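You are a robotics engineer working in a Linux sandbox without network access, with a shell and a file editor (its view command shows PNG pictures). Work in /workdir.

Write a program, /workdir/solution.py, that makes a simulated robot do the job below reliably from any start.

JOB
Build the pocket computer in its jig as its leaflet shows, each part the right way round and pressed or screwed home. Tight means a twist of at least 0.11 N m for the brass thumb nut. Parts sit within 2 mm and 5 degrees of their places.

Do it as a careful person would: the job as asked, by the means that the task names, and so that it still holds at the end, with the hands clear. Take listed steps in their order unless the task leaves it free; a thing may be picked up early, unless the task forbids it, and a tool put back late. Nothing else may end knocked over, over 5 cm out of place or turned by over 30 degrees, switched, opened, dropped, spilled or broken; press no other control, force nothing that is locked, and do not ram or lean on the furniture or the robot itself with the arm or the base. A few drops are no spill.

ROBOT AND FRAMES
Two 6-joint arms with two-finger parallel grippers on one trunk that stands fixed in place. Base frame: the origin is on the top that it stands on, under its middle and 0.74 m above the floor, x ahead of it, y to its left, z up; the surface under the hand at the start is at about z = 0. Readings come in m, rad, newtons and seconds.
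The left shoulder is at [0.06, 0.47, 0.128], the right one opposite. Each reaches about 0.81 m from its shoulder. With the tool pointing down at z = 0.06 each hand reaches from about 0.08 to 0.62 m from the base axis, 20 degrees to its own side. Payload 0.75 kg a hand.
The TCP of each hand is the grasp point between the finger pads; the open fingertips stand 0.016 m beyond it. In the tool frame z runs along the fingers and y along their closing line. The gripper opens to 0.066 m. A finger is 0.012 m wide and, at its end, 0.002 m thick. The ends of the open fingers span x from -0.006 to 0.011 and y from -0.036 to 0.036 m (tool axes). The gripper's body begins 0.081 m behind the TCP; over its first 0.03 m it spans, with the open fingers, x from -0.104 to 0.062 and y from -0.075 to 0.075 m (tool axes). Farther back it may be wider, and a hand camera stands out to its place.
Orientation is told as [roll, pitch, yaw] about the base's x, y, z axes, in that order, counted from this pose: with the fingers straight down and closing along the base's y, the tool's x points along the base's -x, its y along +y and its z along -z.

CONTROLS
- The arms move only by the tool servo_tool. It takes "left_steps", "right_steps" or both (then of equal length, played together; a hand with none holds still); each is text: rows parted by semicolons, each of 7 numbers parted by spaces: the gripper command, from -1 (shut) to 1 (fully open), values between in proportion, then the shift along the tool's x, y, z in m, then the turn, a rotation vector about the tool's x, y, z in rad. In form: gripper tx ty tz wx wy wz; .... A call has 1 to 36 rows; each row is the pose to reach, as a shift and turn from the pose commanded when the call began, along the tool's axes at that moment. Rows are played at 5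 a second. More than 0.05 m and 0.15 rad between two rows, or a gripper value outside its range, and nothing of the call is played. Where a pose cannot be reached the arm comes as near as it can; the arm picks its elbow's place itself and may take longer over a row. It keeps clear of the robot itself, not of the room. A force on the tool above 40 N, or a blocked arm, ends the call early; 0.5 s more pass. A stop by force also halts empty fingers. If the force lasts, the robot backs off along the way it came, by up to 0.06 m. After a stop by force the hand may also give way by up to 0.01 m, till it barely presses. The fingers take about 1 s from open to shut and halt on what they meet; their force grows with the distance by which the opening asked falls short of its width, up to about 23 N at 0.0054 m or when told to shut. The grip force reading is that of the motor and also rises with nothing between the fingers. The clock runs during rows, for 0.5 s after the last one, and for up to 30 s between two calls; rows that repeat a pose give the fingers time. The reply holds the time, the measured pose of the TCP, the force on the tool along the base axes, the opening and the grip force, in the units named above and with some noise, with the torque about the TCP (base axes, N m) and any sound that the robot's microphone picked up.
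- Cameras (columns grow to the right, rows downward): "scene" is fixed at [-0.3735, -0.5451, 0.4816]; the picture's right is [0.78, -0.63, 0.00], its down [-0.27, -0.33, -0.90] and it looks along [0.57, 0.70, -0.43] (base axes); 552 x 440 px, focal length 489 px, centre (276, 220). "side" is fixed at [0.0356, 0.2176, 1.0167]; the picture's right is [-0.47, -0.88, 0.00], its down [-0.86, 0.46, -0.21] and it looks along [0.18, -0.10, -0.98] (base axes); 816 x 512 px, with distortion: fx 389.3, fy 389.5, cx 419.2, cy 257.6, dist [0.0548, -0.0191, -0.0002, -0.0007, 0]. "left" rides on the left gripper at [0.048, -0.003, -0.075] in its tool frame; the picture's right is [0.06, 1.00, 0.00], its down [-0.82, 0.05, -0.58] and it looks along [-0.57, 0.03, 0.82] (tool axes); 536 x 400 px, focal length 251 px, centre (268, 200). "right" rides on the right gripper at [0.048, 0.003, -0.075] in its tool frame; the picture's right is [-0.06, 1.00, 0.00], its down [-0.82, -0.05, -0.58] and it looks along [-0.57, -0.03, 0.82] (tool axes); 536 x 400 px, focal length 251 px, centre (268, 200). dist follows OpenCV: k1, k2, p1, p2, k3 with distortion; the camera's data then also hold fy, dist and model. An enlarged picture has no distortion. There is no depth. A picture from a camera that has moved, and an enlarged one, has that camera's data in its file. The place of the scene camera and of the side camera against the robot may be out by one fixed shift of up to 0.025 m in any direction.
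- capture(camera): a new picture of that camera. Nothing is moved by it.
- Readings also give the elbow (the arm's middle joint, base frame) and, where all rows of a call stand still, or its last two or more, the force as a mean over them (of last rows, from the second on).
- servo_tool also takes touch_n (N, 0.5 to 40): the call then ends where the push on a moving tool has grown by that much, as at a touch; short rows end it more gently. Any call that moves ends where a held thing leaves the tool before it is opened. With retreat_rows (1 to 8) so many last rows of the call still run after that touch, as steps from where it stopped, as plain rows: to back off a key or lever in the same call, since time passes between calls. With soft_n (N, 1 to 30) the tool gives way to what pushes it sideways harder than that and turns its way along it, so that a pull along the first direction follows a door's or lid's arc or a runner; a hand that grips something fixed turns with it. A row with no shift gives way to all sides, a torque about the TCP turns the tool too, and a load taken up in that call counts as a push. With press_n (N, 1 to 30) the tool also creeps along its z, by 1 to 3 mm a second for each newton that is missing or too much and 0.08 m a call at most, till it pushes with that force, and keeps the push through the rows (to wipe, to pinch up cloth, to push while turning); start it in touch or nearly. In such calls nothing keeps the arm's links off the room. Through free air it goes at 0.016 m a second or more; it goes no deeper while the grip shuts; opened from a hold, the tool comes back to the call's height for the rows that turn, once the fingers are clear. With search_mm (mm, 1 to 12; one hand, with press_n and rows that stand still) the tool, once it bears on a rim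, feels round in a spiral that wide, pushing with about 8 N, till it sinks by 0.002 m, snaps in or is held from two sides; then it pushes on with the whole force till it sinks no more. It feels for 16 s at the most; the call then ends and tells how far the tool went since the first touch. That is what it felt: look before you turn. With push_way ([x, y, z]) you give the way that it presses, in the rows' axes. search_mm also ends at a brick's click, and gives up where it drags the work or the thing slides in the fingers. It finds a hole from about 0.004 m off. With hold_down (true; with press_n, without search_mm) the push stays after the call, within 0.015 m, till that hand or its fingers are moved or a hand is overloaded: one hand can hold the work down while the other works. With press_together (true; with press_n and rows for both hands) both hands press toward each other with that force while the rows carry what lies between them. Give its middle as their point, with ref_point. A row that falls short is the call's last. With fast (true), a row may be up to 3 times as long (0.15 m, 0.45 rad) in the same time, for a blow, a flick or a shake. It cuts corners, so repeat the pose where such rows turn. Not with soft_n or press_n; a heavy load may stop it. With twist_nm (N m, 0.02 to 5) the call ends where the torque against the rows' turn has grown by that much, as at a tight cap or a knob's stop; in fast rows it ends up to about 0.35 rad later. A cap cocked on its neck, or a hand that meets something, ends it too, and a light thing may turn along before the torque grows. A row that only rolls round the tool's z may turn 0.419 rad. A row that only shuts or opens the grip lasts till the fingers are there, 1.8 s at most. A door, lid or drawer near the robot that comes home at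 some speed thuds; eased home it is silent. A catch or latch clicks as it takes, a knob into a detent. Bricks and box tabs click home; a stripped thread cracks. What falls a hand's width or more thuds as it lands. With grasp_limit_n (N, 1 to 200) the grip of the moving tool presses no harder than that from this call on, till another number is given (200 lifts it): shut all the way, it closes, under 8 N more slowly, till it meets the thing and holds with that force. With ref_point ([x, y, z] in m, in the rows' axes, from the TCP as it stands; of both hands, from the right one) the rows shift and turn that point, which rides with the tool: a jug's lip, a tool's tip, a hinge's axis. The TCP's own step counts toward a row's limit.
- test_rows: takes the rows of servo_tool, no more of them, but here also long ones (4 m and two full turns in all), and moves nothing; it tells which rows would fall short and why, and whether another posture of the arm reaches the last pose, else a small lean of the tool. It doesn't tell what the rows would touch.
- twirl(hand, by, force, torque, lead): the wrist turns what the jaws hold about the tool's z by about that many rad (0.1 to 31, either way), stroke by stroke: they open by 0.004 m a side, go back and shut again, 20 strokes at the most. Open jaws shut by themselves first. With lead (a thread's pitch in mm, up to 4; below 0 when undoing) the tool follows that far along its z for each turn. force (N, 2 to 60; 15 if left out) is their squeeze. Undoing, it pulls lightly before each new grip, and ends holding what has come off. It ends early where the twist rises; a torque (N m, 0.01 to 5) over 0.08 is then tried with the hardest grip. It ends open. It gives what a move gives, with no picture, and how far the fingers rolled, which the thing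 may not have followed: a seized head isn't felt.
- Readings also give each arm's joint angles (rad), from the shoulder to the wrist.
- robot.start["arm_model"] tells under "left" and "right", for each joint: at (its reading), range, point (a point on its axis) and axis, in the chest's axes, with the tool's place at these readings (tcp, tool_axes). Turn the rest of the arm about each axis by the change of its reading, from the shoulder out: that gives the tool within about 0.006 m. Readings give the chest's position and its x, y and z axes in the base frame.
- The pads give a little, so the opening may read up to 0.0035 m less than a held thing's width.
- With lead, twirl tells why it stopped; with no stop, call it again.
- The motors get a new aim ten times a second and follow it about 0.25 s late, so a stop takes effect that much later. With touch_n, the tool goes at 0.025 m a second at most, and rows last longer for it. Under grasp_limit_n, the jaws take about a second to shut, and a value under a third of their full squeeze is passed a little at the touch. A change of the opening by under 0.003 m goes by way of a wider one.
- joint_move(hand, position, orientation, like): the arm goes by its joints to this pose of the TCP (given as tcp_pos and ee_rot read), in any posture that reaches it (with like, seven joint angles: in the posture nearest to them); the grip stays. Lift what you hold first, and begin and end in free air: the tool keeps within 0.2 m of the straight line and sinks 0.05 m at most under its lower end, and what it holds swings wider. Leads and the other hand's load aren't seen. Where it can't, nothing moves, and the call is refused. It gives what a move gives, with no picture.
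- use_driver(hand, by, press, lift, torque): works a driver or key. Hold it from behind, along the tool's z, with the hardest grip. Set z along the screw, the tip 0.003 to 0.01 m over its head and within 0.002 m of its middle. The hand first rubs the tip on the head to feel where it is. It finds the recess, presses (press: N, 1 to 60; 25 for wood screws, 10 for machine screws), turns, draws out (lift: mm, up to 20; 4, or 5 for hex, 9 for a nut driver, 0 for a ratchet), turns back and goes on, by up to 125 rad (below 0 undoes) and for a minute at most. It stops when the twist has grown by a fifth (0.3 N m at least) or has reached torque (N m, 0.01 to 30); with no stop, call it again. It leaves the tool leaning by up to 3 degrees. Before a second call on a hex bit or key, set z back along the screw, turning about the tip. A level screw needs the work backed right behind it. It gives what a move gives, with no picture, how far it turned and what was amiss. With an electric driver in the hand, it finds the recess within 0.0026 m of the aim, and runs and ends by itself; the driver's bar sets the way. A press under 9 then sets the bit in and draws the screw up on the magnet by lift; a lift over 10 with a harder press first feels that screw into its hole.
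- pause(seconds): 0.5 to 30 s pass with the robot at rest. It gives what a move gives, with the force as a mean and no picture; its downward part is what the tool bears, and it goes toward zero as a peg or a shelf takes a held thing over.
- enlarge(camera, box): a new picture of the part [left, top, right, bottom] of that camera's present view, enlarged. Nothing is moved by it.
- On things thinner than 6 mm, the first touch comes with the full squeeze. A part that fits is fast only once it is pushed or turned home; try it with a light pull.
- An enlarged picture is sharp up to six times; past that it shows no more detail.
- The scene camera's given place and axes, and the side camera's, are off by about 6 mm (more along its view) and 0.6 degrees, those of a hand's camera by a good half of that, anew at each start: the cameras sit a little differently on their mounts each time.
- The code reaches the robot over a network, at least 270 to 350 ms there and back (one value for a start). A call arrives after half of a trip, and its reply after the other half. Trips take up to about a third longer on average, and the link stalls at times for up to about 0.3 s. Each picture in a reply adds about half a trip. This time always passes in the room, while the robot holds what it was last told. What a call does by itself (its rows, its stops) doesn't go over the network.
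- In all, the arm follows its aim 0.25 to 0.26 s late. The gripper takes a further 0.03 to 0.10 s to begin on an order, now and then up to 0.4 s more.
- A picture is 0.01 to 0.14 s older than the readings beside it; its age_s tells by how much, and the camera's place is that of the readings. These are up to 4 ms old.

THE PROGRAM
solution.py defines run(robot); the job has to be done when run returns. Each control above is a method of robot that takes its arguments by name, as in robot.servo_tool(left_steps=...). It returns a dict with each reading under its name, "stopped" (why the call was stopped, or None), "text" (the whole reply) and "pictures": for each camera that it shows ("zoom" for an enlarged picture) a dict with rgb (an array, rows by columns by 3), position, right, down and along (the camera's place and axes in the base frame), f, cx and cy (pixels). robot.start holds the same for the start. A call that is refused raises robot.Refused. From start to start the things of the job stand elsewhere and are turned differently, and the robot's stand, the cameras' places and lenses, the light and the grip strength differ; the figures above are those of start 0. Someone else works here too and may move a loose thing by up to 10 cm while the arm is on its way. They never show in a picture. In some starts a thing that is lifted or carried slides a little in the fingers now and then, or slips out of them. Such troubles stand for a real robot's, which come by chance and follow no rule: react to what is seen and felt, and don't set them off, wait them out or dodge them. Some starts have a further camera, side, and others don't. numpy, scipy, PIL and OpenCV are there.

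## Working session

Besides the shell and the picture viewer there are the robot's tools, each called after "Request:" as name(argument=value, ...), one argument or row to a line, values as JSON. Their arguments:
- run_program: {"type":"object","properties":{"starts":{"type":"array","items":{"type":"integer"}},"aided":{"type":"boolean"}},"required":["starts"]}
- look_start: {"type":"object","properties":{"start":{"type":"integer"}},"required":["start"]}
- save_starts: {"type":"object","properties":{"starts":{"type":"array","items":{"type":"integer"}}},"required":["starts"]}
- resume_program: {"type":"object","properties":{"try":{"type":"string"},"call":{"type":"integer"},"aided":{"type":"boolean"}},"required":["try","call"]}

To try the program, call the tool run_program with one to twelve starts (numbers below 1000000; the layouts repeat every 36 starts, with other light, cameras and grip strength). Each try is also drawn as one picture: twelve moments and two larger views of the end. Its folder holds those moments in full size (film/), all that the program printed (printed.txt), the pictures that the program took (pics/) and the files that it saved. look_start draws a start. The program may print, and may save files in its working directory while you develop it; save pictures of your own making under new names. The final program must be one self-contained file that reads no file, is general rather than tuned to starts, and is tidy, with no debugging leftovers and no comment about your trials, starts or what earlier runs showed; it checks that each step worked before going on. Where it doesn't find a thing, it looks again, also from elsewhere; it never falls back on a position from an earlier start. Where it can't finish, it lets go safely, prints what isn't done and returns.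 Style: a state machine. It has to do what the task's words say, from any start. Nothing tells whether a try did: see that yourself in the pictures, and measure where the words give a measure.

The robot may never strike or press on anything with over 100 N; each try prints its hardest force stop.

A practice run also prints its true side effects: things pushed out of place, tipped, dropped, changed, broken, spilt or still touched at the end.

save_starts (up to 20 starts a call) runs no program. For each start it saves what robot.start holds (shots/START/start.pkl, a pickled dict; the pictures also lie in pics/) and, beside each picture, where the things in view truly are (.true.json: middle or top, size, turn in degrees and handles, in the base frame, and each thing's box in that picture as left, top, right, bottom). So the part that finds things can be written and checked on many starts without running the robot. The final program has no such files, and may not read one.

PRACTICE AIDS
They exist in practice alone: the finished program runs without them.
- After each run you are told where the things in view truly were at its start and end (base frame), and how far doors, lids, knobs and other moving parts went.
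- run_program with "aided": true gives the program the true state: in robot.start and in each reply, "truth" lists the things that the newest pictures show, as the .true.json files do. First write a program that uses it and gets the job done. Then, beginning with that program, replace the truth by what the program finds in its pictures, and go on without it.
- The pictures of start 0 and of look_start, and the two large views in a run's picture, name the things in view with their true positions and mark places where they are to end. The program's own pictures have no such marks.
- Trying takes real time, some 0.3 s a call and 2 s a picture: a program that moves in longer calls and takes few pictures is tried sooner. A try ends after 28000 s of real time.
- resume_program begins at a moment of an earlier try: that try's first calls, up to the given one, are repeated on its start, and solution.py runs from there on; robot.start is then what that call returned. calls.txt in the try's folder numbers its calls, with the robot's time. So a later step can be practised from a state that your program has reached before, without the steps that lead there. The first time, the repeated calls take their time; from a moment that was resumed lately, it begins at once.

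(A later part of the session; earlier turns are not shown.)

```bash
cd /workdir; cat dev/bench.py dev/seeing.py
```

```text
from finder import *

# ---------------------------------------------------------------------------- the bench

HAND_SPHERES = np.array([(0, y, -88, 30) for y in (-55, -27, 0, 27, 55)] + [
    (48, 0, -82, 18), (-80, 0, -108, 32), (-45, 0, -112, 26), (0, 0, -135, 35), (0, 0, -185, 40)]) * MM
FINGER_SPHERES = np.array([(2, 18, -48, 26), (3, 9, -14, 15), (4, 3, 9, 7)]) * MM
GUARD_SPHERES = np.array([(0, -41, -41, 144), (0, 41, -41, 144), (-66, 0, -98, 131), (-7, 0, -150, 196)]) * MM
MAST = [((0, 0, 0), (0, 0, 0.02), 0.044), ((0, 0, 0.02), (0, 0, 0.07), 0.034), ((0, 0, 0.08), (-0.17, 0, 0.55), 0.021)]
# Boxes round the bench's other gear, in the jig's frame.
NEIGHBOURS = np.array([[(437, 95, 0), (600, 215, 42)], [(437, 160, 0), (600, 215, 78)],
                       [(490, 235, 0), (900, 430, 270)], [(-900, 55, 0), (-530, 300, 270)]]) * MM
SIGHT_LINE = np.array([-0.24, 0.0, 0.97])       # in the tool's frame: the camera's clear view past the fingers
ARM_ERRORS = np.r_[np.array([1.8, 0.5, 0.5, 3.5, 2.5, 2.0]) * DEG, [4 * MM] * 3, [0.3 * DEG] * 3, [2 * MM] * 3]


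def upright(x, y, z, yaw=0.0):
    """The tool's pose with the fingers straight down."""
    return flat_pose(x, y, z, yaw) @ pose(TOOL_DOWN)


def raised(place, height):
    return pose(None, UP * height) @ place


def camera_doubt(place, shift_mm, turn_deg):
    """Covariance of a thing's pose in a camera's frame that comes from not knowing the camera's pose."""
    carry = adjoint(inv(place))
    return carry @ spread(shift_mm, turn_deg) @ carry.T


def segment_distance(points, start, end):
    start, way = np.array(start), np.subtract(end, start)
    return norm(points - start - np.clip((points - start) @ way / (way @ way), 0, 1)[:, None] * way, axis=1)


class Thing:
    """Something on the bench; `period` is the turn after which it looks the same."""

    def __init__(self, name, shape, period=2 * math.pi):
        self.name, self.shape, self.period = name, shape, period
        self.pattern = Pattern(shape, period)
        self.place = None


class Bench:
    """What is known of the workplace, and safe motion and seeing within it."""

    def __init__(self, robot):
        self.arms = [Arm(robot, "left"), Arm(robot, "right")]
        self.jig = Thing("jig", Shape(jig_shape().solids + shell_shape().solids))
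        self.leaflet = Thing("leaflet", leaflet_shape())
        self.sightings, self.finger_fits = [], []

    # -- moving safely

    def clearance(self, arm, posture, opening=OPEN, load=None, floor=-1.0):
        """How far a hand and the points that it carries are from anything tall and from the robot's own guard."""
        tool, joints, _ = arm.chain.forward(posture + arm.errors[:6])
        fingers = FINGER_SPHERES + (0, opening / 2, 0, 0)
        spheres = np.vstack([HAND_SPHERES, fingers, fingers * (1, -1, 1, 1)])
        if load is not None:
            spheres = np.vstack([spheres, np.c_[load, np.zeros(len(load))]])
        centres, foot = apply(tool, spheres[:, :3]), joints[1] * (1, 1, 0)
        rods = MAST + [(foot, joints[1], 0.07), (joints[1], joints[2], 0.03)]
        gaps = [segment_distance(centres, start, end) - radius for start, end, radius in rods]
        gaps.append(np.maximum(norm(centres[:, :2] - foot[:2], axis=1) - 0.105, centres[:, 2] - 0.03))
        gaps.append(centres[:, 2] - floor)
        guard = norm(apply(tool, GUARD_SPHERES[:, :3]) - foot - 0.034 * UP, axis=1) - GUARD_SPHERES[:, 3]
        if self.jig.place is not None:
            points = apply(inv(self.jig.place), centres)
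            gaps += [norm(points - np.clip(points, low, high), axis=1) for low, high in NEIGHBOURS]
        if self.leaflet.place is None:
            gaps.append(np.maximum((0.44 - centres[:, 0]) * 0.866 + centres[:, 2] * 0.5, centres[:, 2] - 0.27))
        else:
            x, y, z = apply(inv(self.leaflet.place), centres).T
            gaps.append(norm(np.maximum([z * 0.5 - y * 0.866, abs(x) - 0.21, z - 0.265, y - 0.2], 0), axis=0))
        return min((np.min(gaps, 0) - spheres[:, 3]).min(), guard.min())

    def route(self, arm, goal, load=None):
        """Postures that lead to a goal over the parts and clear of the mast and the leaflet."""
        start = arm.posture
        height = max(arm.tool()[2, 3], arm.tool(goal)[2, 3], 0.12)
        hub = arm.solve(upright(0.25, 0.22 * arm.side, min(height, 0.24)))
        routes = [[goal], [np.r_[start[:5], goal[5]], goal], [np.r_[goal[:5], start[5]], goal],
                  [np.r_[hub[:5], (start[5] + goal[5]) / 2], goal],
                  [np.r_[hub[:5], start[5]], np.r_[hub[:5], goal[5]], goal]]

        def room(postures):
            return min(self.clearance(arm, posture, arm.opening, load, 0.035) for posture in postures)

        enough = min(0.02, room([start, goal]) - 0.002)
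        return max(routes, key=lambda way: min(enough, room(np.vstack(
            [np.linspace(a, b, 14) for a, b in zip([start] + way, way)]))))

    def travel(self, arm, goal, load=None):
        """Takes a hand to a posture, after moving the other one out of its way."""
        if goal is None:
            raise Blocked(f"a place is out of the {arm.hand} arm's reach")
        other = self.arms[arm is self.arms[0]]
        if other.tool()[1, 3] * other.side < 0.34 and not self.parking(arm, goal):
            self.park(other)
        arm.glide(self.route(arm, goal, load))

    def parking(self, arm, goal):
        return arm.tool(goal)[1, 3] * arm.side > 0.34 and arm.tool(goal)[2, 3] > 0.19

    def park(self, arm):
        goal = arm.solve(upright(0.26, 0.38 * arm.side, 0.2))
        self.travel(arm, goal)

    def viewpoint(self, arm, point, distance, yaw=0.0):
        """A posture from which the camera has a clear view of a point, as nearly from above as it can."""
        outward = point[:2] - arm.chain.points[0, :2]
        axis = np.r_[outward[1], -outward[0], 0] / norm(outward)
        for lean in (0, 12, 24, 36, 48):
            for swing in (0, 30, -30, 60, -60, 90, -90, 135, -135, 180):
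                rotation = turn(axis * lean * DEG) @ upright(0, 0, 0, yaw + swing * DEG)[:3, :3]
                posture = arm.solve(pose(rotation, point - rotation @ (arm.mount()[:3, 3] + SIGHT_LINE * distance)))
                if posture is not None and self.clearance(arm, posture, floor=0.035) > 0.02:
                    return posture
        return None

    def look_at(self, arm, point, distance, yaw=0.0):
        """A picture of a point; None if the arm cannot get a view of it."""
        try:
            self.travel(arm, self.viewpoint(arm, np.array(point, float), distance, yaw))
        except Setback:
            return None
        return arm.look()

    # -- calibration

    def sight_jig(self, arm, view):
        """Fits the jig in a picture and improves the arm's calibration with it. False if it is not there."""
        shape = self.jig.shape
        if any(sighting[0] is arm for sighting in self.sightings):
            guesses = [self.jig.place]
        else:
            matches = self.jig.pattern.matches(view, hidden_pixels(view, [view.fingers]), (0.1, -0.25), (0.4, 0.25), 3)
            guesses = [place @ flat_pose(0, 0, 0, yaw) for _, place in matches for yaw in (0, math.pi)]
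        priors = [inv(view.place) @ guess for guess in guesses]
        fits = [fit([view], shape, prior, camera_doubt(prior, 3, 1) + spread((5, 5, 12), 3), [view.fingers])
                for prior in priors]
        best = max(fits, key=lambda found: found.support, default=None)
        if best is None or best.support < 0.72 or best.count < 120:
            return False
        if self.jig.place is None:
            seen = view.place @ best.place
            self.jig.place = flat_pose(*seen[:2, 3], 0, yaw_of(seen))
        self.sightings.append((arm, view.posture, best))
        self.calibrate()
        return True

    def sight_fingers(self, arm, view):
        """Fits the fingertips in a picture, which tells where the camera sits on the hand."""
        shape, place = view.fingers
        found = fit([view], shape, place, spread(3.5, 0.15))
        if found.support > 0.6:
            self.finger_fits.append((arm, found))

    def calibrate(self):
        """Solves for the errors of both arms and the jig's place from all sightings."""
        prior = np.r_[ARM_ERRORS, ARM_ERRORS, 1, 1, 1] ** -2.0
        for _ in range(4):
            normal = np.diag(prior)
            pull = -prior * np.r_[self.arms[0].errors, self.arms[1].errors, 0, 0, 0]
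            terms = []
            for arm, posture, found in self.sightings:
                _, points, axes = arm.chain.forward(posture + arm.errors[:6])
                tool, to_jig = arm.tool(posture), adjoint(inv(self.jig.place))
                twists = np.c_[np.cross(points + arm.errors[12:], axes), axes].T
                effect = -to_jig @ np.c_[twists, adjoint(tool), np.eye(6, 3)]
                terms.append((arm, effect, np.eye(6)[:, [0, 1, 5]],
                              pose_step(inv(self.jig.place) @ tool @ arm.mount() @ found.place),
                              4 * found.covariance + camera_doubt(found.place, 0.3, 0.08)))
            for arm, found in self.finger_fits:
                terms.append((arm, -np.eye(6, 15, 6), np.zeros((6, 3)), pose_step(arm.mount() @ found.place),
                              4 * found.covariance + spread(0.1, (1, 1, 0.1))))
            for arm, effect, jig_effect, miss, covariance in terms:
                jacobian = np.c_[effect * (arm is self.arms[0]), effect * (arm is self.arms[1]), jig_effect]
                normal += jacobian.T @ inv(covariance) @ jacobian
                pull += jacobian.T @ inv(covariance) @ miss
            change = np.linalg.solve(normal, pull)
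            for arm, part in zip(self.arms, (change[:15], change[15:30])):
                arm.errors += part
            self.jig.place = self.jig.place @ flat_pose(change[30], change[31], 0, change[32])

    def learn_arm(self, arm):
        """Calibrates an arm by looking at the jig from several sides."""
        first = (0.24, 0.04, 0) if self.jig.place is None else self.jig.place[:3, 3]
        for point in (first, (0.2, 0.12, 0), (0.2, -0.12, 0), (0.3, 0.0, 0)):
            view = self.look_at(arm, point, 0.33)
            if view is not None:
                self.sight_fingers(arm, view)
                view.fingers = (view.fingers[0], inv(arm.mount()))
                if self.sight_jig(arm, view):
                    break
        else:
            raise Setback("the jig was not found")
        seen = 0
        for shift, distance, yaw in ((0.12, 0.3, 0), (0.0, 0.21, 80), (0.09, 0.22, 10), (-0.03, 0.2, -80), (0, 0.2, 0)):
            view = self.look_at(arm, self.jig.place[:3, 3] + (0, shift * arm.side, 0), distance, yaw * DEG)
            if view is not None:
                self.sight_fingers(arm, view)
                seen += self.sight_jig(arm, view)
        if seen < 3:
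            raise Setback(f"the {arm.hand} camera could not make out the jig")

    def survey(self, arm, attempt=0):
        """Pictures of an arm's half of the bench, from other places at each attempt."""
        lanes, distance, yaw = (((0.22,), 0.34, 0), ((0.1, 0.32), 0.27, 30), ((0.14, 0.36), 0.3, -60))[attempt % 3]
        points = [(x, lane * arm.side, 0) for way, lane in zip((1, -1), lanes) for x in np.linspace(0, 0.55, 6)[::way]]
        views = [self.look_at(arm, point, distance, yaw * DEG) for point in points]
        return [view for view in views if view is not None]
from parts import *

# ---------------------------------------------------------------------------- keeping track of the parts

WORK_AREA = np.array([(-0.12, -0.52), (0.64, 0.52)])
LEAFLET_SLOPE = np.array([0, 0.5, 0.866])


def ruling(views, places):
    """How clearly the leaflet's thin lines and the dark pictures between them show, for each of its possible places."""
    rows = [(x, 0, 0) + LEAFLET_SLOPE * h for h in (6, 93, 180, 267) for x in np.linspace(-190, 190, 20)]
    columns = [(x, 0, 0) + LEAFLET_SLOPE * h for x in np.linspace(-201, 201, 5) for h in np.linspace(15, 260, 16)]
    lines = np.array(rows + columns) * MM
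    across = np.array([LEAFLET_SLOPE] * len(rows) + [(1, 0, 0)] * len(columns)) * 4 * MM
    pictures = np.array([(x + dx, 0, 0) + LEAFLET_SLOPE * (h + dh) for x in (-151, -50, 50, 151) for h in (42, 129, 216)
                         for dx in (-15, 0, 15) for dh in (-8, 8)]) * MM
    total = np.zeros(len(places))
    for view in views:
        grey = np.log(cv2.GaussianBlur(view.image[..., 0], (0, 0), 0.7).clip(1) + 10)
        grey[cv2.resize(hidden_pixels(view, [view.fingers]), view.size) > 0] = 0
        grey[[0, -1]], grey[:, [0, -1]] = 0, 0
        seen = inv(view.place) @ places
        rotations, shifts = seen[:, :3, :3].transpose(0, 2, 1), seen[:, None, :3, 3]
        left, line, right, picture = (sample(grey, view.project(points @ rotations + shifts))[..., 0]
                                      for points in (lines - across, lines, lines + across, pictures))
        darker, lighter = np.minimum(left, right), np.maximum(left, right)
        total += ((np.clip(darker - line, 0, 0.04) - np.clip(line - lighter, 0, 0.04)) * (darker > 4.9)).sum(1) / 0.04
        total += (np.clip((5.0 - picture) / 0.15, -1, 1) * (picture > 2.5)).sum(1)
    return total


def merged(parts, frame=np.eye(4)):
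    """The solids of built-in parts, in a frame that is given in the jig's."""
    return [solid.moved(inv(frame) @ part.built_in, not part.landmark) for part in parts for solid in part.shape.solids]


class Lookout(Bench):
    """Finds the parts and follows them from picture to picture."""

    def __init__(self, robot):
        super().__init__(robot)
        self.shell, *self.parts = kit()
        self.plate, self.rack = jig_shape(), rack_shape()
        self.feet = [(foot_shape(), flat_pose(*arm.chain.points[0, :2])) for arm in self.arms]
        self.rebuild()

    def built(self):
        return [part for part in [self.shell] + self.parts if part.built_in is not None]

    def rebuild(self):
        self.assembly = Shape(self.plate.solids + merged(self.built()))

    def bodies(self, without=None):
        """The shapes and places of all that is known to lie on the bench."""
        bodies = [(self.assembly, self.jig.place), (self.rack, self.jig.place)]
        bodies += [(part.shape, part.place) for part in self.parts if part.place is not None and part is not without]
        return bodies + [(self.leaflet.shape, self.leaflet.place)] * (self.leaflet.place is not None)

    def scenery(self, view, without=None):
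        """All that may hide something in a picture."""
        bodies = self.bodies(without) + self.feet
        return [(shape, inv(view.place) @ place) for shape, place in bodies] + [view.fingers]

    def find_leaflet(self, views):
        """Searches the space behind the jig for the leaflet, ever closer round the best places so far."""
        random = np.random.default_rng(0)
        trials = random.uniform((-0.2, 0.16, -12 * DEG), (0.2, 0.3, 12 * DEG), (8000, 3))
        for width in (1.0, 0.7, 0.4, 0.2, 0.1):
            places = np.array([self.jig.place @ flat_pose(x, y, 0, yaw) for x, y, yaw in trials])
            scores = ruling(views, places)
            best = trials[np.argsort(-scores)[:int(60 * width)]]
            trials = random.choice(best, 1500) + random.normal(size=(1500, 3)) * (8 * MM, 6 * MM, 2 * DEG) * width
        self.leaflet.score = scores.max()  # dev
        if scores.max() > 100:
            self.leaflet.place = places[scores.argmax()]

    # -- loose parts

    def rate(self, view, part, found, others):
        """Gives a fit its score for the part being there, from 0 to 1."""
        like, shown = likeness(view, part.shape, found.place, others)
        found.facing = facing(view, part.shape, found.place, others)
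        found.like, found.shown = like, shown  # dev
        found.score = (math.sqrt(found.support * like) * min(1.0, shown / 0.25, found.count / 10)
                       * np.interp(found.facing, (-1, 0, 1), (0.6, 0.9, 1)))
        return found

    def examine(self, view, part, place, doubt):
        """Fits a part near a place. Rows of like features are also tried one feature further on."""
        others, doubt = self.scenery(view, part), part.narrowed(doubt)
        views, prior = [view] + view.close_ups, inv(view.place) @ place
        fits = [fit(views, part.shape, prior, doubt, others)]
        if view.close_ups:
            fits.append(refine(views, part.shape, prior, prior, doubt, others))
        if part.repeat and doubt[0, 0] > (0.2 * part.repeat) ** 2:
            starts = [fits[0].place @ flat_pose(side * part.repeat, 0) for side in SIDES]
            fits += [refine([view], part.shape, start, start, doubt, others) for start in starts]
        return max((self.rate(view, part, found, others) for found in fits), key=lambda found: found.score)

    def resting_level(self, part):
        """The height of the flat surface on which a loose part lies; None if it lies across things."""
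        from_above = inv(upright(*part.place[:2, 3], 5))
        points = apply(from_above @ part.place, 0.6 * part.shape.corners)
        depth = cast([(shape, from_above @ place) for shape, place in self.bodies(part)], points / points[:, 2:])[0]
        levels = 5 - np.minimum(depth, 5)
        flat = np.ptp(levels) < 0.5 * MM and abs(levels[0] - part.place[2, 3]) < 0.006
        return levels[0] if flat else None

    def adopt(self, view, part, found):
        part.place, part.doubt = view.place @ found.place, 4 * found.covariance + spread(0.05, 0.01)

    def adopt_best(self, part, guesses, doubt):
        """Tries guesses [(view, place)] both ways round. False if the part is at none of them."""
        results = [(self.examine(view, part, place @ flat_pose(0, 0, 0, flip), doubt), view)
                   for view, place in guesses for flip in ((0, math.pi) if part.period > math.pi else (0,))]
        found, view = max(results, key=lambda result: result[0].score, default=(None, None))
        if found is None:
            return False
        note("discover", part.name, found, (view.place @ found.place)[:3, 3] / MM, view, part)
        if found.score > 0.6:
            self.adopt(view, part, found)
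        return found.score > 0.6

    def discover(self, part, views):
        """Searches pictures for a part that lies on the bench."""
        candidates = []
        for view in views:
            hidden = hidden_pixels(view, [body for body in self.scenery(view, part) if body[0] is not self.rack])
            middle = view.place[:2, 3] + 0.12 * view.place[:2, 2]
            low, high = np.maximum(middle - 0.3, WORK_AREA[0]), np.minimum(middle + 0.3, WORK_AREA[1])
            if (low < high).all():
                matches = part.pattern.matches(view, hidden, low, high, 2)
                candidates += [(score, view, place) for score, place in matches]
        taken = [other.place[:2, 3] for other in self.parts if other is not part and other.place is not None]
        guesses = [(view, place) for _, view, place in sorted(candidates, key=lambda candidate: -candidate[0])
                   if all(norm(place[:2, 3] - spot) > 0.014 for spot in taken + part.not_at[-1:])]
        return self.adopt_best(part, guesses[:5], part.play)

    def discover_fallen(self, part, view, last):
        """Searches a picture for a part that may lie askew on other things, near the pose where it was lost."""
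        hidden, (x, y, z) = hidden_pixels(view, [view.fingers]), last[:3, 3]
        levels = np.arange(0.002, min(z + 0.008, 0.05), 0.008)
        matches = [match for level in levels
                   for match in part.pattern.matches(view, hidden, last[:2, 3] - 0.08, last[:2, 3] + 0.08, 2, level)]
        places = [flat_pose(x, y, level, yaw_of(last)) for level in levels]
        places += [place for _, place in sorted(matches, key=lambda match: -match[0])[:8]]
        twins = [self.jig.place @ other.built_in for other in self.built() if other.name == part.name]
        twins += [other.place for other in self.parts if other.name == part.name and other.place is not None]
        places = [place for place in places if all(norm(place[:2, 3] - twin[:2, 3]) > 0.014 for twin in twins)]
        return self.adopt_best(part, [(view, place) for place in places], spread(4, (9, 9, 6)))

    # -- the assembly

    def sight_assembly(self, view, expected, shift_mm, turn_deg, load=()):
        """Where a picture shows the jig with all that is built in; None if it does not."""
        prior = inv(view.place) @ expected
        others = [view.fingers] + [(shape, inv(view.place) @ place) for shape, place in load]
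        found = fit([view], self.assembly, prior, camera_doubt(prior, shift_mm, turn_deg), others)
        note("jig", found, offset(expected, view.place @ found.place), view, (self.assembly, found.place, others))
        return view.place @ found.place if found.support > 0.55 else None

    def sight_base(self, view, jig, base):
        """Follows the little that a built-in part, with all that rests on it, has shifted in the jig."""
        riders = [part for part in self.built() if part.rests_on(base)]
        rest = Shape(self.plate.solids + merged([part for part in self.built() if part not in riders]))
        shape, seen = Shape(merged(riders, base.built_in)), inv(view.place) @ jig
        prior = seen @ base.built_in
        found = fit([view], shape, prior, spread((0.6, 0.6, 0.01), (0.01, 0.01, 0.4)), [view.fingers, (rest, seen)])
        note("base", base.name, found, offset(prior, found.place), view, (shape, found.place, [view.fingers, (rest, seen)]))
        if found.support > 0.6:
            change = inv(seen) @ found.place @ inv(base.built_in)
            for part in riders:
                part.built_in = change @ part.built_in
            self.rebuild()
```

```bash
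cd /workdir; ls runs | tail -40; cat show.sh; cat dev/sol_log.py
```

```text
025_start0
025_start12
025_start16
025_start25
025_start28
025_start32
025_start33
025_start34
025_start6
025_start68
026_start16
026_start33
026_start34
026_start41
026_start43
026_start44
026_start45
026_start47
026_start50
026_start6
027_start1009
027_start1010
027_start1012
027_start1023
027_start1026
027_start1029
027_start1037
027_start1038
027_start1039
027_start1040
028_start1023
028_start1029
028_start1040
028_start2033
028_start2035
028_start2036
028_start2038
028_start2039
028_start2040
028_start2042
#!/bin/bash
# show.sh run pattern
cat /workdir/runs/$1/out.txt | tr -s ' ' | sed -E 's/(left|right) joints allow a turn[^]]*\]( \/ )?//; s/\| None \|//' | grep -E "$2" | cut -c1-${3:-220}
import sys; sys.path.insert(0,'/workdir/dev')
from harness import *
class X(Job):
    def watch_work(self):
        r=super().watch_work(); truth(self.part.name); return r
    def follow_through(self,angle):
        self.arm.look(); truth(self.part.name); r=super().follow_through(angle); note('through',self.arm,(inv(self.arm.tool())@self.seat_of(self.part))[:2,3]/MM); self.arm.look(); truth(self.part.name); return r
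    def inspect(self):
        try: super().inspect()
        finally: truth(self.part.name)
    def on_recover(self):
        if self.part: truth(self.part.name)
        return super().on_recover()
def run(robot): play(robot,X)
```

```bash
cd /workdir; ./show.sh 028_start1029 'STATE|SETBACK|plan|closed|felt|held|take miss|TRUTH|truth' 200 | head -130
```

```text
#0 STATE State.CALIBRATE None 
#52 STATE State.NEXT_PART None 
#52 STATE State.PLAN main board 
#54 plan right 30 9.33 True [ 89.99 -304.85 -1.9 ] [ 132. -100. 0.] 
#54 STATE State.TAKE main board 
#63 felt 2.50 4.44 
#64 take miss [-2.66 1.18 -1.18 -0.57 -0.45 1.1 ] 
#70 felt -0.05 4.17 
#71 take miss [-3.48 3.93 -2.21 -0.34 -0.69 0.9 ] 
#77 felt 0.51 4.32 
#78 take miss [-2.29 3.37 -1.11 -0.17 -0.54 0.83] 
#83 felt 0.49 4.47 
#84 take miss [-1.54 2.47 -0.77 -0.61 -0.23 1.26] 
#85 closed 49.00 
#86 STATE State.RELAY main board 
#87 SETBACK stopped in row 3 (right hand): the held thing left the tool; the commanded pose is now the measured one 
#87 STATE State.RECOVER main board 
#87 truth [('in board', [0.087, -0.309, 0.005], [0.0, 0.009], 157.0, 0)] 
#93 STATE State.FIND main board 
#95 STATE State.PLAN main board 
#97 plan right 30 8.54 True [ 93.08 -305.81 -0.87] [ 132. -100. 0.] 
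#97 STATE State.TAKE main board 
#105 felt 1.99 3.76 
#106 take miss [-0.84 0.79 -0.67 -0.21 -0.68 1.2 ] 
#107 closed 49.00 
#108 STATE State.RELAY main board 
#109 SETBACK stopped in row 3 (right hand): the held thing left the tool; the commanded pose is now the measured one 
#109 STATE State.RECOVER main board 
#109 truth [('in board', [0.091, -0.307, 0.005], [0.0, 0.009], 155.0, 0)] 
#115 STATE State.FIND main board 
#117 STATE State.PLAN main board 
#119 plan right 20 7.30 True [ 96.39 -303.75 -1. ] [ 108. -100. 0.] 
#119 STATE State.TAKE main board 
#128 felt 1.92 3.11 
#129 take miss [-1.06 0.94 -0.29 0.1 -0.32 0.79] 
#130 closed 48.90 
#131 STATE State.RELAY main board 
#132 SETBACK stopped in row 3 (right hand): the held thing left the tool; the commanded pose is now the measured one 
#132 STATE State.RECOVER main board 
#132 truth [('in board', [0.094, -0.304, 0.005], [0.0, 0.009], 155.0, 0)] 
#138 STATE State.FIND main board 
#140 STATE State.PLAN main board 
#142 plan right 20 6.31 True [ 99.57 -300.93 -0.74] [ 108. -100. 0.] 
#142 STATE State.TAKE main board 
#150 felt 2.18 3.41 
#151 take miss [-1.12 0.58 -0.43 -0.32 -0.16 1.02] 
#152 closed 48.90 
#153 STATE State.RELAY main board 
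#154 SETBACK stopped in row 3 (right hand): the held thing left the tool; the commanded pose is now the measured one 
#154 STATE State.RECOVER main board 
#154 truth [('in board', [0.097, -0.302, 0.005], [0.0, 0.009], 153.0, 0)] 
#160 STATE State.FIND main board 
#162 STATE State.PLAN main board 
#164 plan right 20 5.57 True [ 103.14 -298.39 -0.95] [ 108. -100. 0.] 
#164 STATE State.TAKE main board 
#173 felt 1.90 3.11 
#174 take miss [-2.14 1.7 -1.07 -0.29 -0.61 0.77] 
#175 closed 48.90 
#176 STATE State.RELAY main board 
#177 SETBACK stopped in row 3 (right hand): the held thing left the tool; the commanded pose is now the measured one 
#177 STATE State.RECOVER main board 
#177 truth [('in board', [0.1, -0.301, 0.005], [0.0, 0.009], 151.0, 0)] 
#183 STATE State.FIND main board 
#185 STATE State.PLAN main board 
#187 plan right 10 5.39 True [ 106.04 -297.29 -1.11] [ 108. -100. 0.] 
#187 STATE State.TAKE main board 
#196 felt 1.48 1.90 
#197 take miss [-0.55 2.03 -1. 0.12 -0.71 0.64] 
#202 felt 1.49 2.48 
#203 take miss [-1.63 1.76 -1.02 -0.59 -1.09 0.07] 
#204 closed 48.90 
#205 STATE State.RELAY main board 
#206 SETBACK stopped in row 3 (right hand): the held thing left the tool; the commanded pose is now the measured one 
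#206 STATE State.RECOVER main board 
#206 truth [('in board', [0.103, -0.298, 0.005], [0.0, 0.009], 151.0, 0)] 
#212 STATE State.FIND main board 
#214 STATE State.PLAN main board 
#214 plan right 10 4.39 False [ 108.49 -294.49 -0.83] [281.43 1.97 12.9 ] 
#216 STATE State.TAKE main board 
#226 felt 1.43 1.50 
#227 take miss [-1.32 1.28 -1.02 -0.05 -0.4 0.49] 
#228 closed 49.10 
#229 STATE State.INSERT main board 
#231 held main board [0.83 s0.87 n539 l0.80 v0.90 f1.0] [0.83 s0.87 n536 l0.80 v0.90 f1.0] [-0.01 -0.03 -0.08 0.09 -0.08 -0.04] o052
#234 held main board [0.81 s0.88 n532 l0.75 v0.90 f1.0] [0.81 s0.88 n532 l0.75 v0.90 f1.0] [ 0.06 -0.02 -0.04 0.08 0.11 0.03] o053
#234 truth [('in board', [0.275, 0.0, 0.066], [0.061, 0.071], -90.0, 0)] 
#236 held main board [0.82 s0.90 n528 l0.75 v0.90 f1.0] [0.82 s0.90 n539 l0.74 v0.90 f1.0] [ 0.05 -0.02 0.08 0.01 -0.15 0.02] o055
#236 truth [('in board', [0.275, 0.0, 0.031], [0.026, 0.035], -90.0, 0)] 
#238 held main board [0.81 s0.89 n531 l0.74 v0.90 f1.0] [0.81 s0.89 n536 l0.74 v0.90 f1.0] [ 0.05 -0.01 0.07 0.05 -0.14 0.02] o057
#238 truth [('in board', [0.276, 0.001, 0.029], [0.024, 0.034], -90.0, 0)] 
#240 held main board [0.82 s0.89 n535 l0.75 v0.90 f1.0] [0.82 s0.89 n536 l0.75 v0.90 f1.0] [ 0.05 -0.01 0.08 -0.01 -0.17 0.02] o059
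#240 truth [('in board', [0.275, 0.0, 0.029], [0.024, 0.033], -90.0, 0)] 
#249 held main board [0.81 s0.88 n534 l0.75 v0.89 f1.0] [0.81 s0.88 n532 l0.75 v0.89 f1.0] [ 0.02 -0.01 0.15 0.08 0.33 -0.02] o061
#249 truth [('in board', [0.275, -0.001, 0.018], [0.013, 0.022], -90.0, 0)] 
#253 STATE State.PRESS main board 
#253 STATE State.INSPECT main board 
#254 truth [('in board', [0.275, -0.001, 0.018], [0.013, 0.022], -90.0, 0)] 
#254 STATE State.NEXT_PART main board 
#254 STATE State.PLAN processor module 
#256 plan right 10 4.01 True [ 543.37 -225.4 -0.42] [132. -64. 0.] 
#256 STATE State.TAKE processor module 
#262 take miss [ 1.57 1.13 -2.28 -0.06 -2.67 -0.3 ] 
#264 take miss [ 1.12 -0.04 0.19 -0.56 -0.74 0.17] 
#265 closed 28.90 
#266 STATE State.RELAY processor module 
#268 held processor module [0.87 s0.84 n194 l0.91 v0.99 f1.0] [0.87 s0.83 n194 l0.91 v0.99 f1.0] [-0.29 0.24 -1.06 0.59 1.58 0.21] o070
#271 held processor module [0.66 s0.67 n195 l0.65 v0.99 f1.0] [0.66 s0.67 n195 l0.65 v0.99 f1.0] [-0.25 0.21 -0.76 0.14 1.55 0.27] o071
#283 STATE State.PLAN processor module 
#283 plan left 0 0.00 False [131.85 -64.8 -0.59] [278.36 29.31 14.9 ] 
#286 STATE State.TAKE processor module 
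#292 take miss [ 0.89 -0.3 -0.67 -0.35 0.69 0.12] 
#293 closed 42.90 
#294 STATE State.INSERT processor module 
#296 held processor module [0.81 s0.93 n119 l0.87 v0.99 f0.0] [0.80 s0.92 n119 l0.87 v0.99 f0.0] [-0.04 0.15 -0.37 0.31 0.07 0. ] o078
#298 held processor module [0.76 s0.85 n123 l0.84 v0.99 f0.0] [0.75 s0.83 n122 l0.84 v0.99 f0.0] [ 0.02 -0.1 0.17 -0.1 0.29 0.11] o079
#298 truth [('r module', [0.272, 0.027, 0.063], [0.059, 0.067], -90.0, 1)] 
#300 held processor module [0.76 s0.85 n117 l0.84 v0.99 f0.0] [0.75 s0.83 n117 l0.84 v0.99 f0.0] [ 0.04 -0.02 0.19 0.47 0.11 0.09] o081
#300 truth [('r module', [0.273, 0.026, 0.025], [0.021, 0.029], -90.0, 0)] 
#302 held processor module [0.75 s0.84 n118 l0.83 v0.99 f0.0] [0.75 s0.83 n116 l0.84 v0.99 f0.0] [0.02 0.11 0.17 1.33 0.08 0.05] o083
#302 truth [('r module', [0.27, 0.025, 0.025], [0.021, 0.03], -90.0, 1)] 
#304 held processor module [0.74 s0.82 n113 l0.83 v0.99 f0.0] [0.74 s0.81 n116 l0.84 v0.99 f0.0] [ 0.06 0.04 0.32 1.04 -0.05 0.1 ] o085
#304 truth [('r module', [0.271, 0.026, 0.025], [0.021, 0.03], -90.0, 2)] 
#306 held processor module [0.75 s0.84 n114 l0.83 v0.99 f0.0] [0.75 s0.84 n114 l0.84 v0.99 f0.0] [ 0.04 0.08 0.2 1.02 -0.09 0.06] o087
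#306 truth [('r module', [0.272, 0.027, 0.026], [0.021, 0.03], -90.0, 2)] 
#313 STATE State.PRESS processor module 
#313 STATE State.INSPECT processor module 
#314 truth [('r module', [0.272, 0.027, 0.019], [0.015, 0.023], -90.0, 0)] 
#314 STATE State.NEXT_PART processor module 
#314 STATE State.PLAN copper heat sink 
#314 plan left 0 0.00 False [288.03 128.14 -0.12] [278.22 29.29 21. ] 
```

```bash
cd /workdir; cat dev/harness.py; cat dev/d6.py; cat dev/p1.py; ls runs/028_start1029 runs/028_start1029/ck | head -80
```

```text
"""dev only: logging, overlays, checkpoints"""
import copy,sys,os,pickle,time,glob,traceback
from base import Log
from job import *
from tools import draw,save
np.set_printoptions(precision=2,suppress=True,linewidth=200)
class H:
    out=None; robot=None; B=None; n=0; pics=True; ck=(State.PLAN,State.INSERT,State.SCREW,State.RECOVER)
def fmt(w):
    if isinstance(w,Arm):
        r=w.reply; return f"F{np.array(r.get(w.hand+'_mean force',r[w.hand+'_force'])).round(0)} Mz {r[w.hand+'_moment'][2]} w{w.opening/MM:.1f}"
    if isinstance(w,Fit): return f"[{getattr(w,'score',0):.2f} s{w.support:.2f} n{w.count} l{getattr(w,'like',0):.2f} v{getattr(w,'shown',0):.2f} f{getattr(w,'facing',0):.1f}]"
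    if isinstance(w,(float,np.floating)): return f'{w:.2f}'
    return str(w)
def note(*words):
    words=list(words); tag=''
    if len(words)>2 and isinstance(words[-2],View):
        what=words.pop(); view=words.pop()
        if H.pics:
            if isinstance(what,Part): f=[w for w in words if isinstance(w,Fit)][-1]; what=(what.shape,f.place,H.B.scenery(view,what))
            H.n+=1; tag=f' o{H.n:03d}'; os.makedirs('ov',exist_ok=True)
            cv2.imwrite(f'ov/{H.n:03d}.jpg',draw(view,[what[:2]],2,what[2])[:,:,::-1],[1,88])
    if words[0]=='STATE' and words[1] in H.ck: checkpoint(words[1])
    print(f'#{len(H.robot.log)-1+H.base}',*map(fmt,words),tag,file=H.out,flush=True)
def say(arm,tag=''):
    r=arm.reply; h=arm.hand
    note(tag,'F',np.array(r.get(h+'_mean force',r[h+'_force'])),'M',np.array(r[h+'_moment']),'w',arm.opening/MM,'|',r['stopped'],'|',extra(r))
def extra(r):
    return ' / '.join(l for l in r['text'].split('\n') if l and not l.startswith(('left_','right_','time_s','chest')))
def truth(name=None):
    for c in H.robot.log[::-1]:
        T=c[2].get('truth')
        if T: break
    else: return
    if isinstance(T,dict): T=T.get('things',T)
    note('truth',[(t['name'][-8:],t["centre"],t["foot_top_z"],t["yaw"],t['tilt']) for t in T if t['name']==name])
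def checkpoint(state):
    B=H.B; views=B.views
    for a in B.arms: a.robot=None
    os.makedirs('ck',exist_ok=True); n=len(H.robot.log)-1+H.base
    if views and getattr(H,'saved',None) is not views:
        H.saved=views; H.vfile=os.path.abspath(f'ck/views{n}.pkl'); 
        small=[]
        for v in views:
            w=copy.copy(v); w.rgb=v.rgb.astype(np.float16); w.image=None; small.append(w)
        pickle.dump(small,open(H.vfile,'wb'))
    B.views=getattr(H,'vfile',None); cls=B.__class__; B.__class__=Job
    pickle.dump((n,state,B),open(f'ck/{n}.pkl','wb'))
    B.views=views; B.__class__=cls
    for a in B.arms: a.robot=H.robot
def play(robot,cls=Job,prepare=None):
    """fresh start, or the state checkpointed at the moment resumed"""
    H.robot=robot=Log(robot); H.out=open('out.txt','w'); H.base=0
    for m in list(sys.modules.values()):
        if getattr(m,'note',None) is not None and '/workdir/dev' in (getattr(m,'__file__','') or '') and m.__name__!='harness': m.note=note
    try:
        if not os.path.exists('/workdir/resume.txt'): B,state=cls(robot),State.CALIBRATE
        else:
            H.base,state,B=pickle.load(open(open('/workdir/resume.txt').read().strip(),'rb'))
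            B.__class__=cls; H.vfile=B.views; B.views=H.saved=pickle.load(open(B.views,'rb'))
            for v in B.views: v.rgb=v.rgb.astype(np.float32); v.image=v.rgb@OPPONENT.T
            for a in B.arms: a.robot=robot; a.__dict__.setdefault('clicked',False); a.__dict__.setdefault('catches',0)
            for p,q in zip([B.shell]+B.parts,kit()):
                for k,v in q.__dict__.items():
                    if k not in('place','doubt','built_in','base'): setattr(p,k,v)
            B.rebuild(); B.feet=[(foot_shape(), flat_pose(*a.chain.points[0, :2])) for a in B.arms]
            for a in B.arms:
                q=a.posture; a.read(robot.start)
                if abs(q-a.posture).max()>.03: a.command=None; note('resume mismatch',a.hand,q,a.posture)
        H.B=B
        if prepare: state=prepare(B,state) or state
        B.run(state)
    except Exception: note(traceback.format_exc()); print('CRASH')
    finally: note('END cpu',time.process_time()); H.robot.save(); H.out.close()
import d0,json
from d0 import *
from planner import *
def truthbench(s):
    d=pickle.load(open(f'/workdir/shots/{s}/start.pkl','rb')); T={}
    for f in glob.glob(f'/workdir/shots/{s}/pics/*.true.json'):
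        for t in json.load(open(f))['things']: T[(t['name'],tuple(t['centre']))]=t
    T=list(T.values()); B=Planner(Fake(d))
    sh=[t for t in T if t['name']=='back shell']
    B.jig.place=flat_pose(*(sh[0]['centre'][:2] if sh else (.245 if s!=14 else .195,0)),0,-90*DEG)
    lf=[t for t in T if t['name']=='pocket computer leaflet']; B.known=bool(sh and lf)
    B.leaflet.place=flat_pose(*lf[0]['centre'][:2],0,lf[0]['yaw']*DEG)@flat_pose(0,-.0995) if lf else B.jig.place@flat_pose(0,.22)
    for p in B.parts:
        t=[t for t in T if t['name']==p.name and not t.get('used')]
        if t: t[0]['used']=1; p.place=flat_pose(*t[0]['centre'][:2],max(t[0]['centre'][2]-.009,0)*('cell' in p.name),t[0]['yaw']*DEG)
    return B
class Wide(View):
    def __init__(s):
        im=np.full((400,400,3),180,np.uint8); View.__init__(s,dict(rgb=im,f=1000,cx=200,cy=200),np.array([180.]*3)); s.place=pose(np.diag([1.,-1,-1]),(.25,0,3))
if __name__=='__main__':
  for s in map(int,sys.argv[1:]):
    B=truthbench(s)
    if not B.known: continue
    t0=time.time(); o=[]
    for p in B.parts:
        if p.place is None: o.append('?'); continue
        txt=p.name.split()[-1][:4]+':'
        for k in range(3):
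            try: m=B.plan(p,[Wide()])
            except Setback as e: txt+='FAIL'; break
            room=B.clearance(m.arm,m.arm.solve(m.source@m.hold.tool),m.hold.opening)
            txt+=(f'<r{room*1e3:.0f}>' if room<.015 else '')+m.arm.hand[0].upper()+(f'{m.hold.tilt}' if m.hold.tilt else '')+(f'[{m.cost:.1f}]' if m.cost>1.5 else '')
            if not m.relay: break
            p.place=m.target; txt+=f'>({m.target[0,3]:.2f},{m.target[1,3]:.2f})'
        p.built_in=p.seat; o+=[txt]*(len(txt)>6)
    print(s,B.jig.place[:2,3],' '.join(o),f'{time.time()-t0:.0f}s',flush=True)
from d9 import *
B=loadck('/workdir/runs/'+sys.argv[1],int(sys.argv[2])); part=B.part; print(part.name,part.place[:3,3],yaw_of(part.place)/DEG)
seat=B.seat_of(part)
for arm in B.arms:
    for hold in part.holds+part.spares:
        tool=part.place@hold.tool; q=arm.solve(tool)
        if q is None: continue
        up=arm.solve(raised(tool,.075))
        room=[B.clearance(arm,e,hold.opening)/MM for e in (q,up) if e is not None]
        print(arm.hand,'spare' if hold in part.spares else 'main',np.round(hold.tool[:3,3]/MM,0),round(yaw_of(hold.tool)/DEG),hold.tilt,'room',np.round(room,1),'take %.1f'%B.take_cost(arm,part,hold,part.place),'end %.1f'%(hold.cost+B.reach_cost(arm,hold,seat)))
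runs/028_start1029:
calls.txt
ck
film
film.png
log.pkl
out.txt
ov
pics
printed.txt
solution.py

runs/028_start1029/ck:
109.pkl
117.pkl
132.pkl
140.pkl
154.pkl
162.pkl
177.pkl
185.pkl
206.pkl
214.pkl
229.pkl
254.pkl
283.pkl
294.pkl
314.pkl
329.pkl
333.pkl
341.pkl
351.pkl
357.pkl
365.pkl
371.pkl
384.pkl
404.pkl
418.pkl
445.pkl
456.pkl
481.pkl
495.pkl
52.pkl
525.pkl
540.pkl
565.pkl
581.pkl
611.pkl
614.pkl
736.pkl
752.pkl
778.pkl
780.pkl
87.pkl
902.pkl
915.pkl
933.pkl
944.pkl
95.pkl
views52.pkl
```

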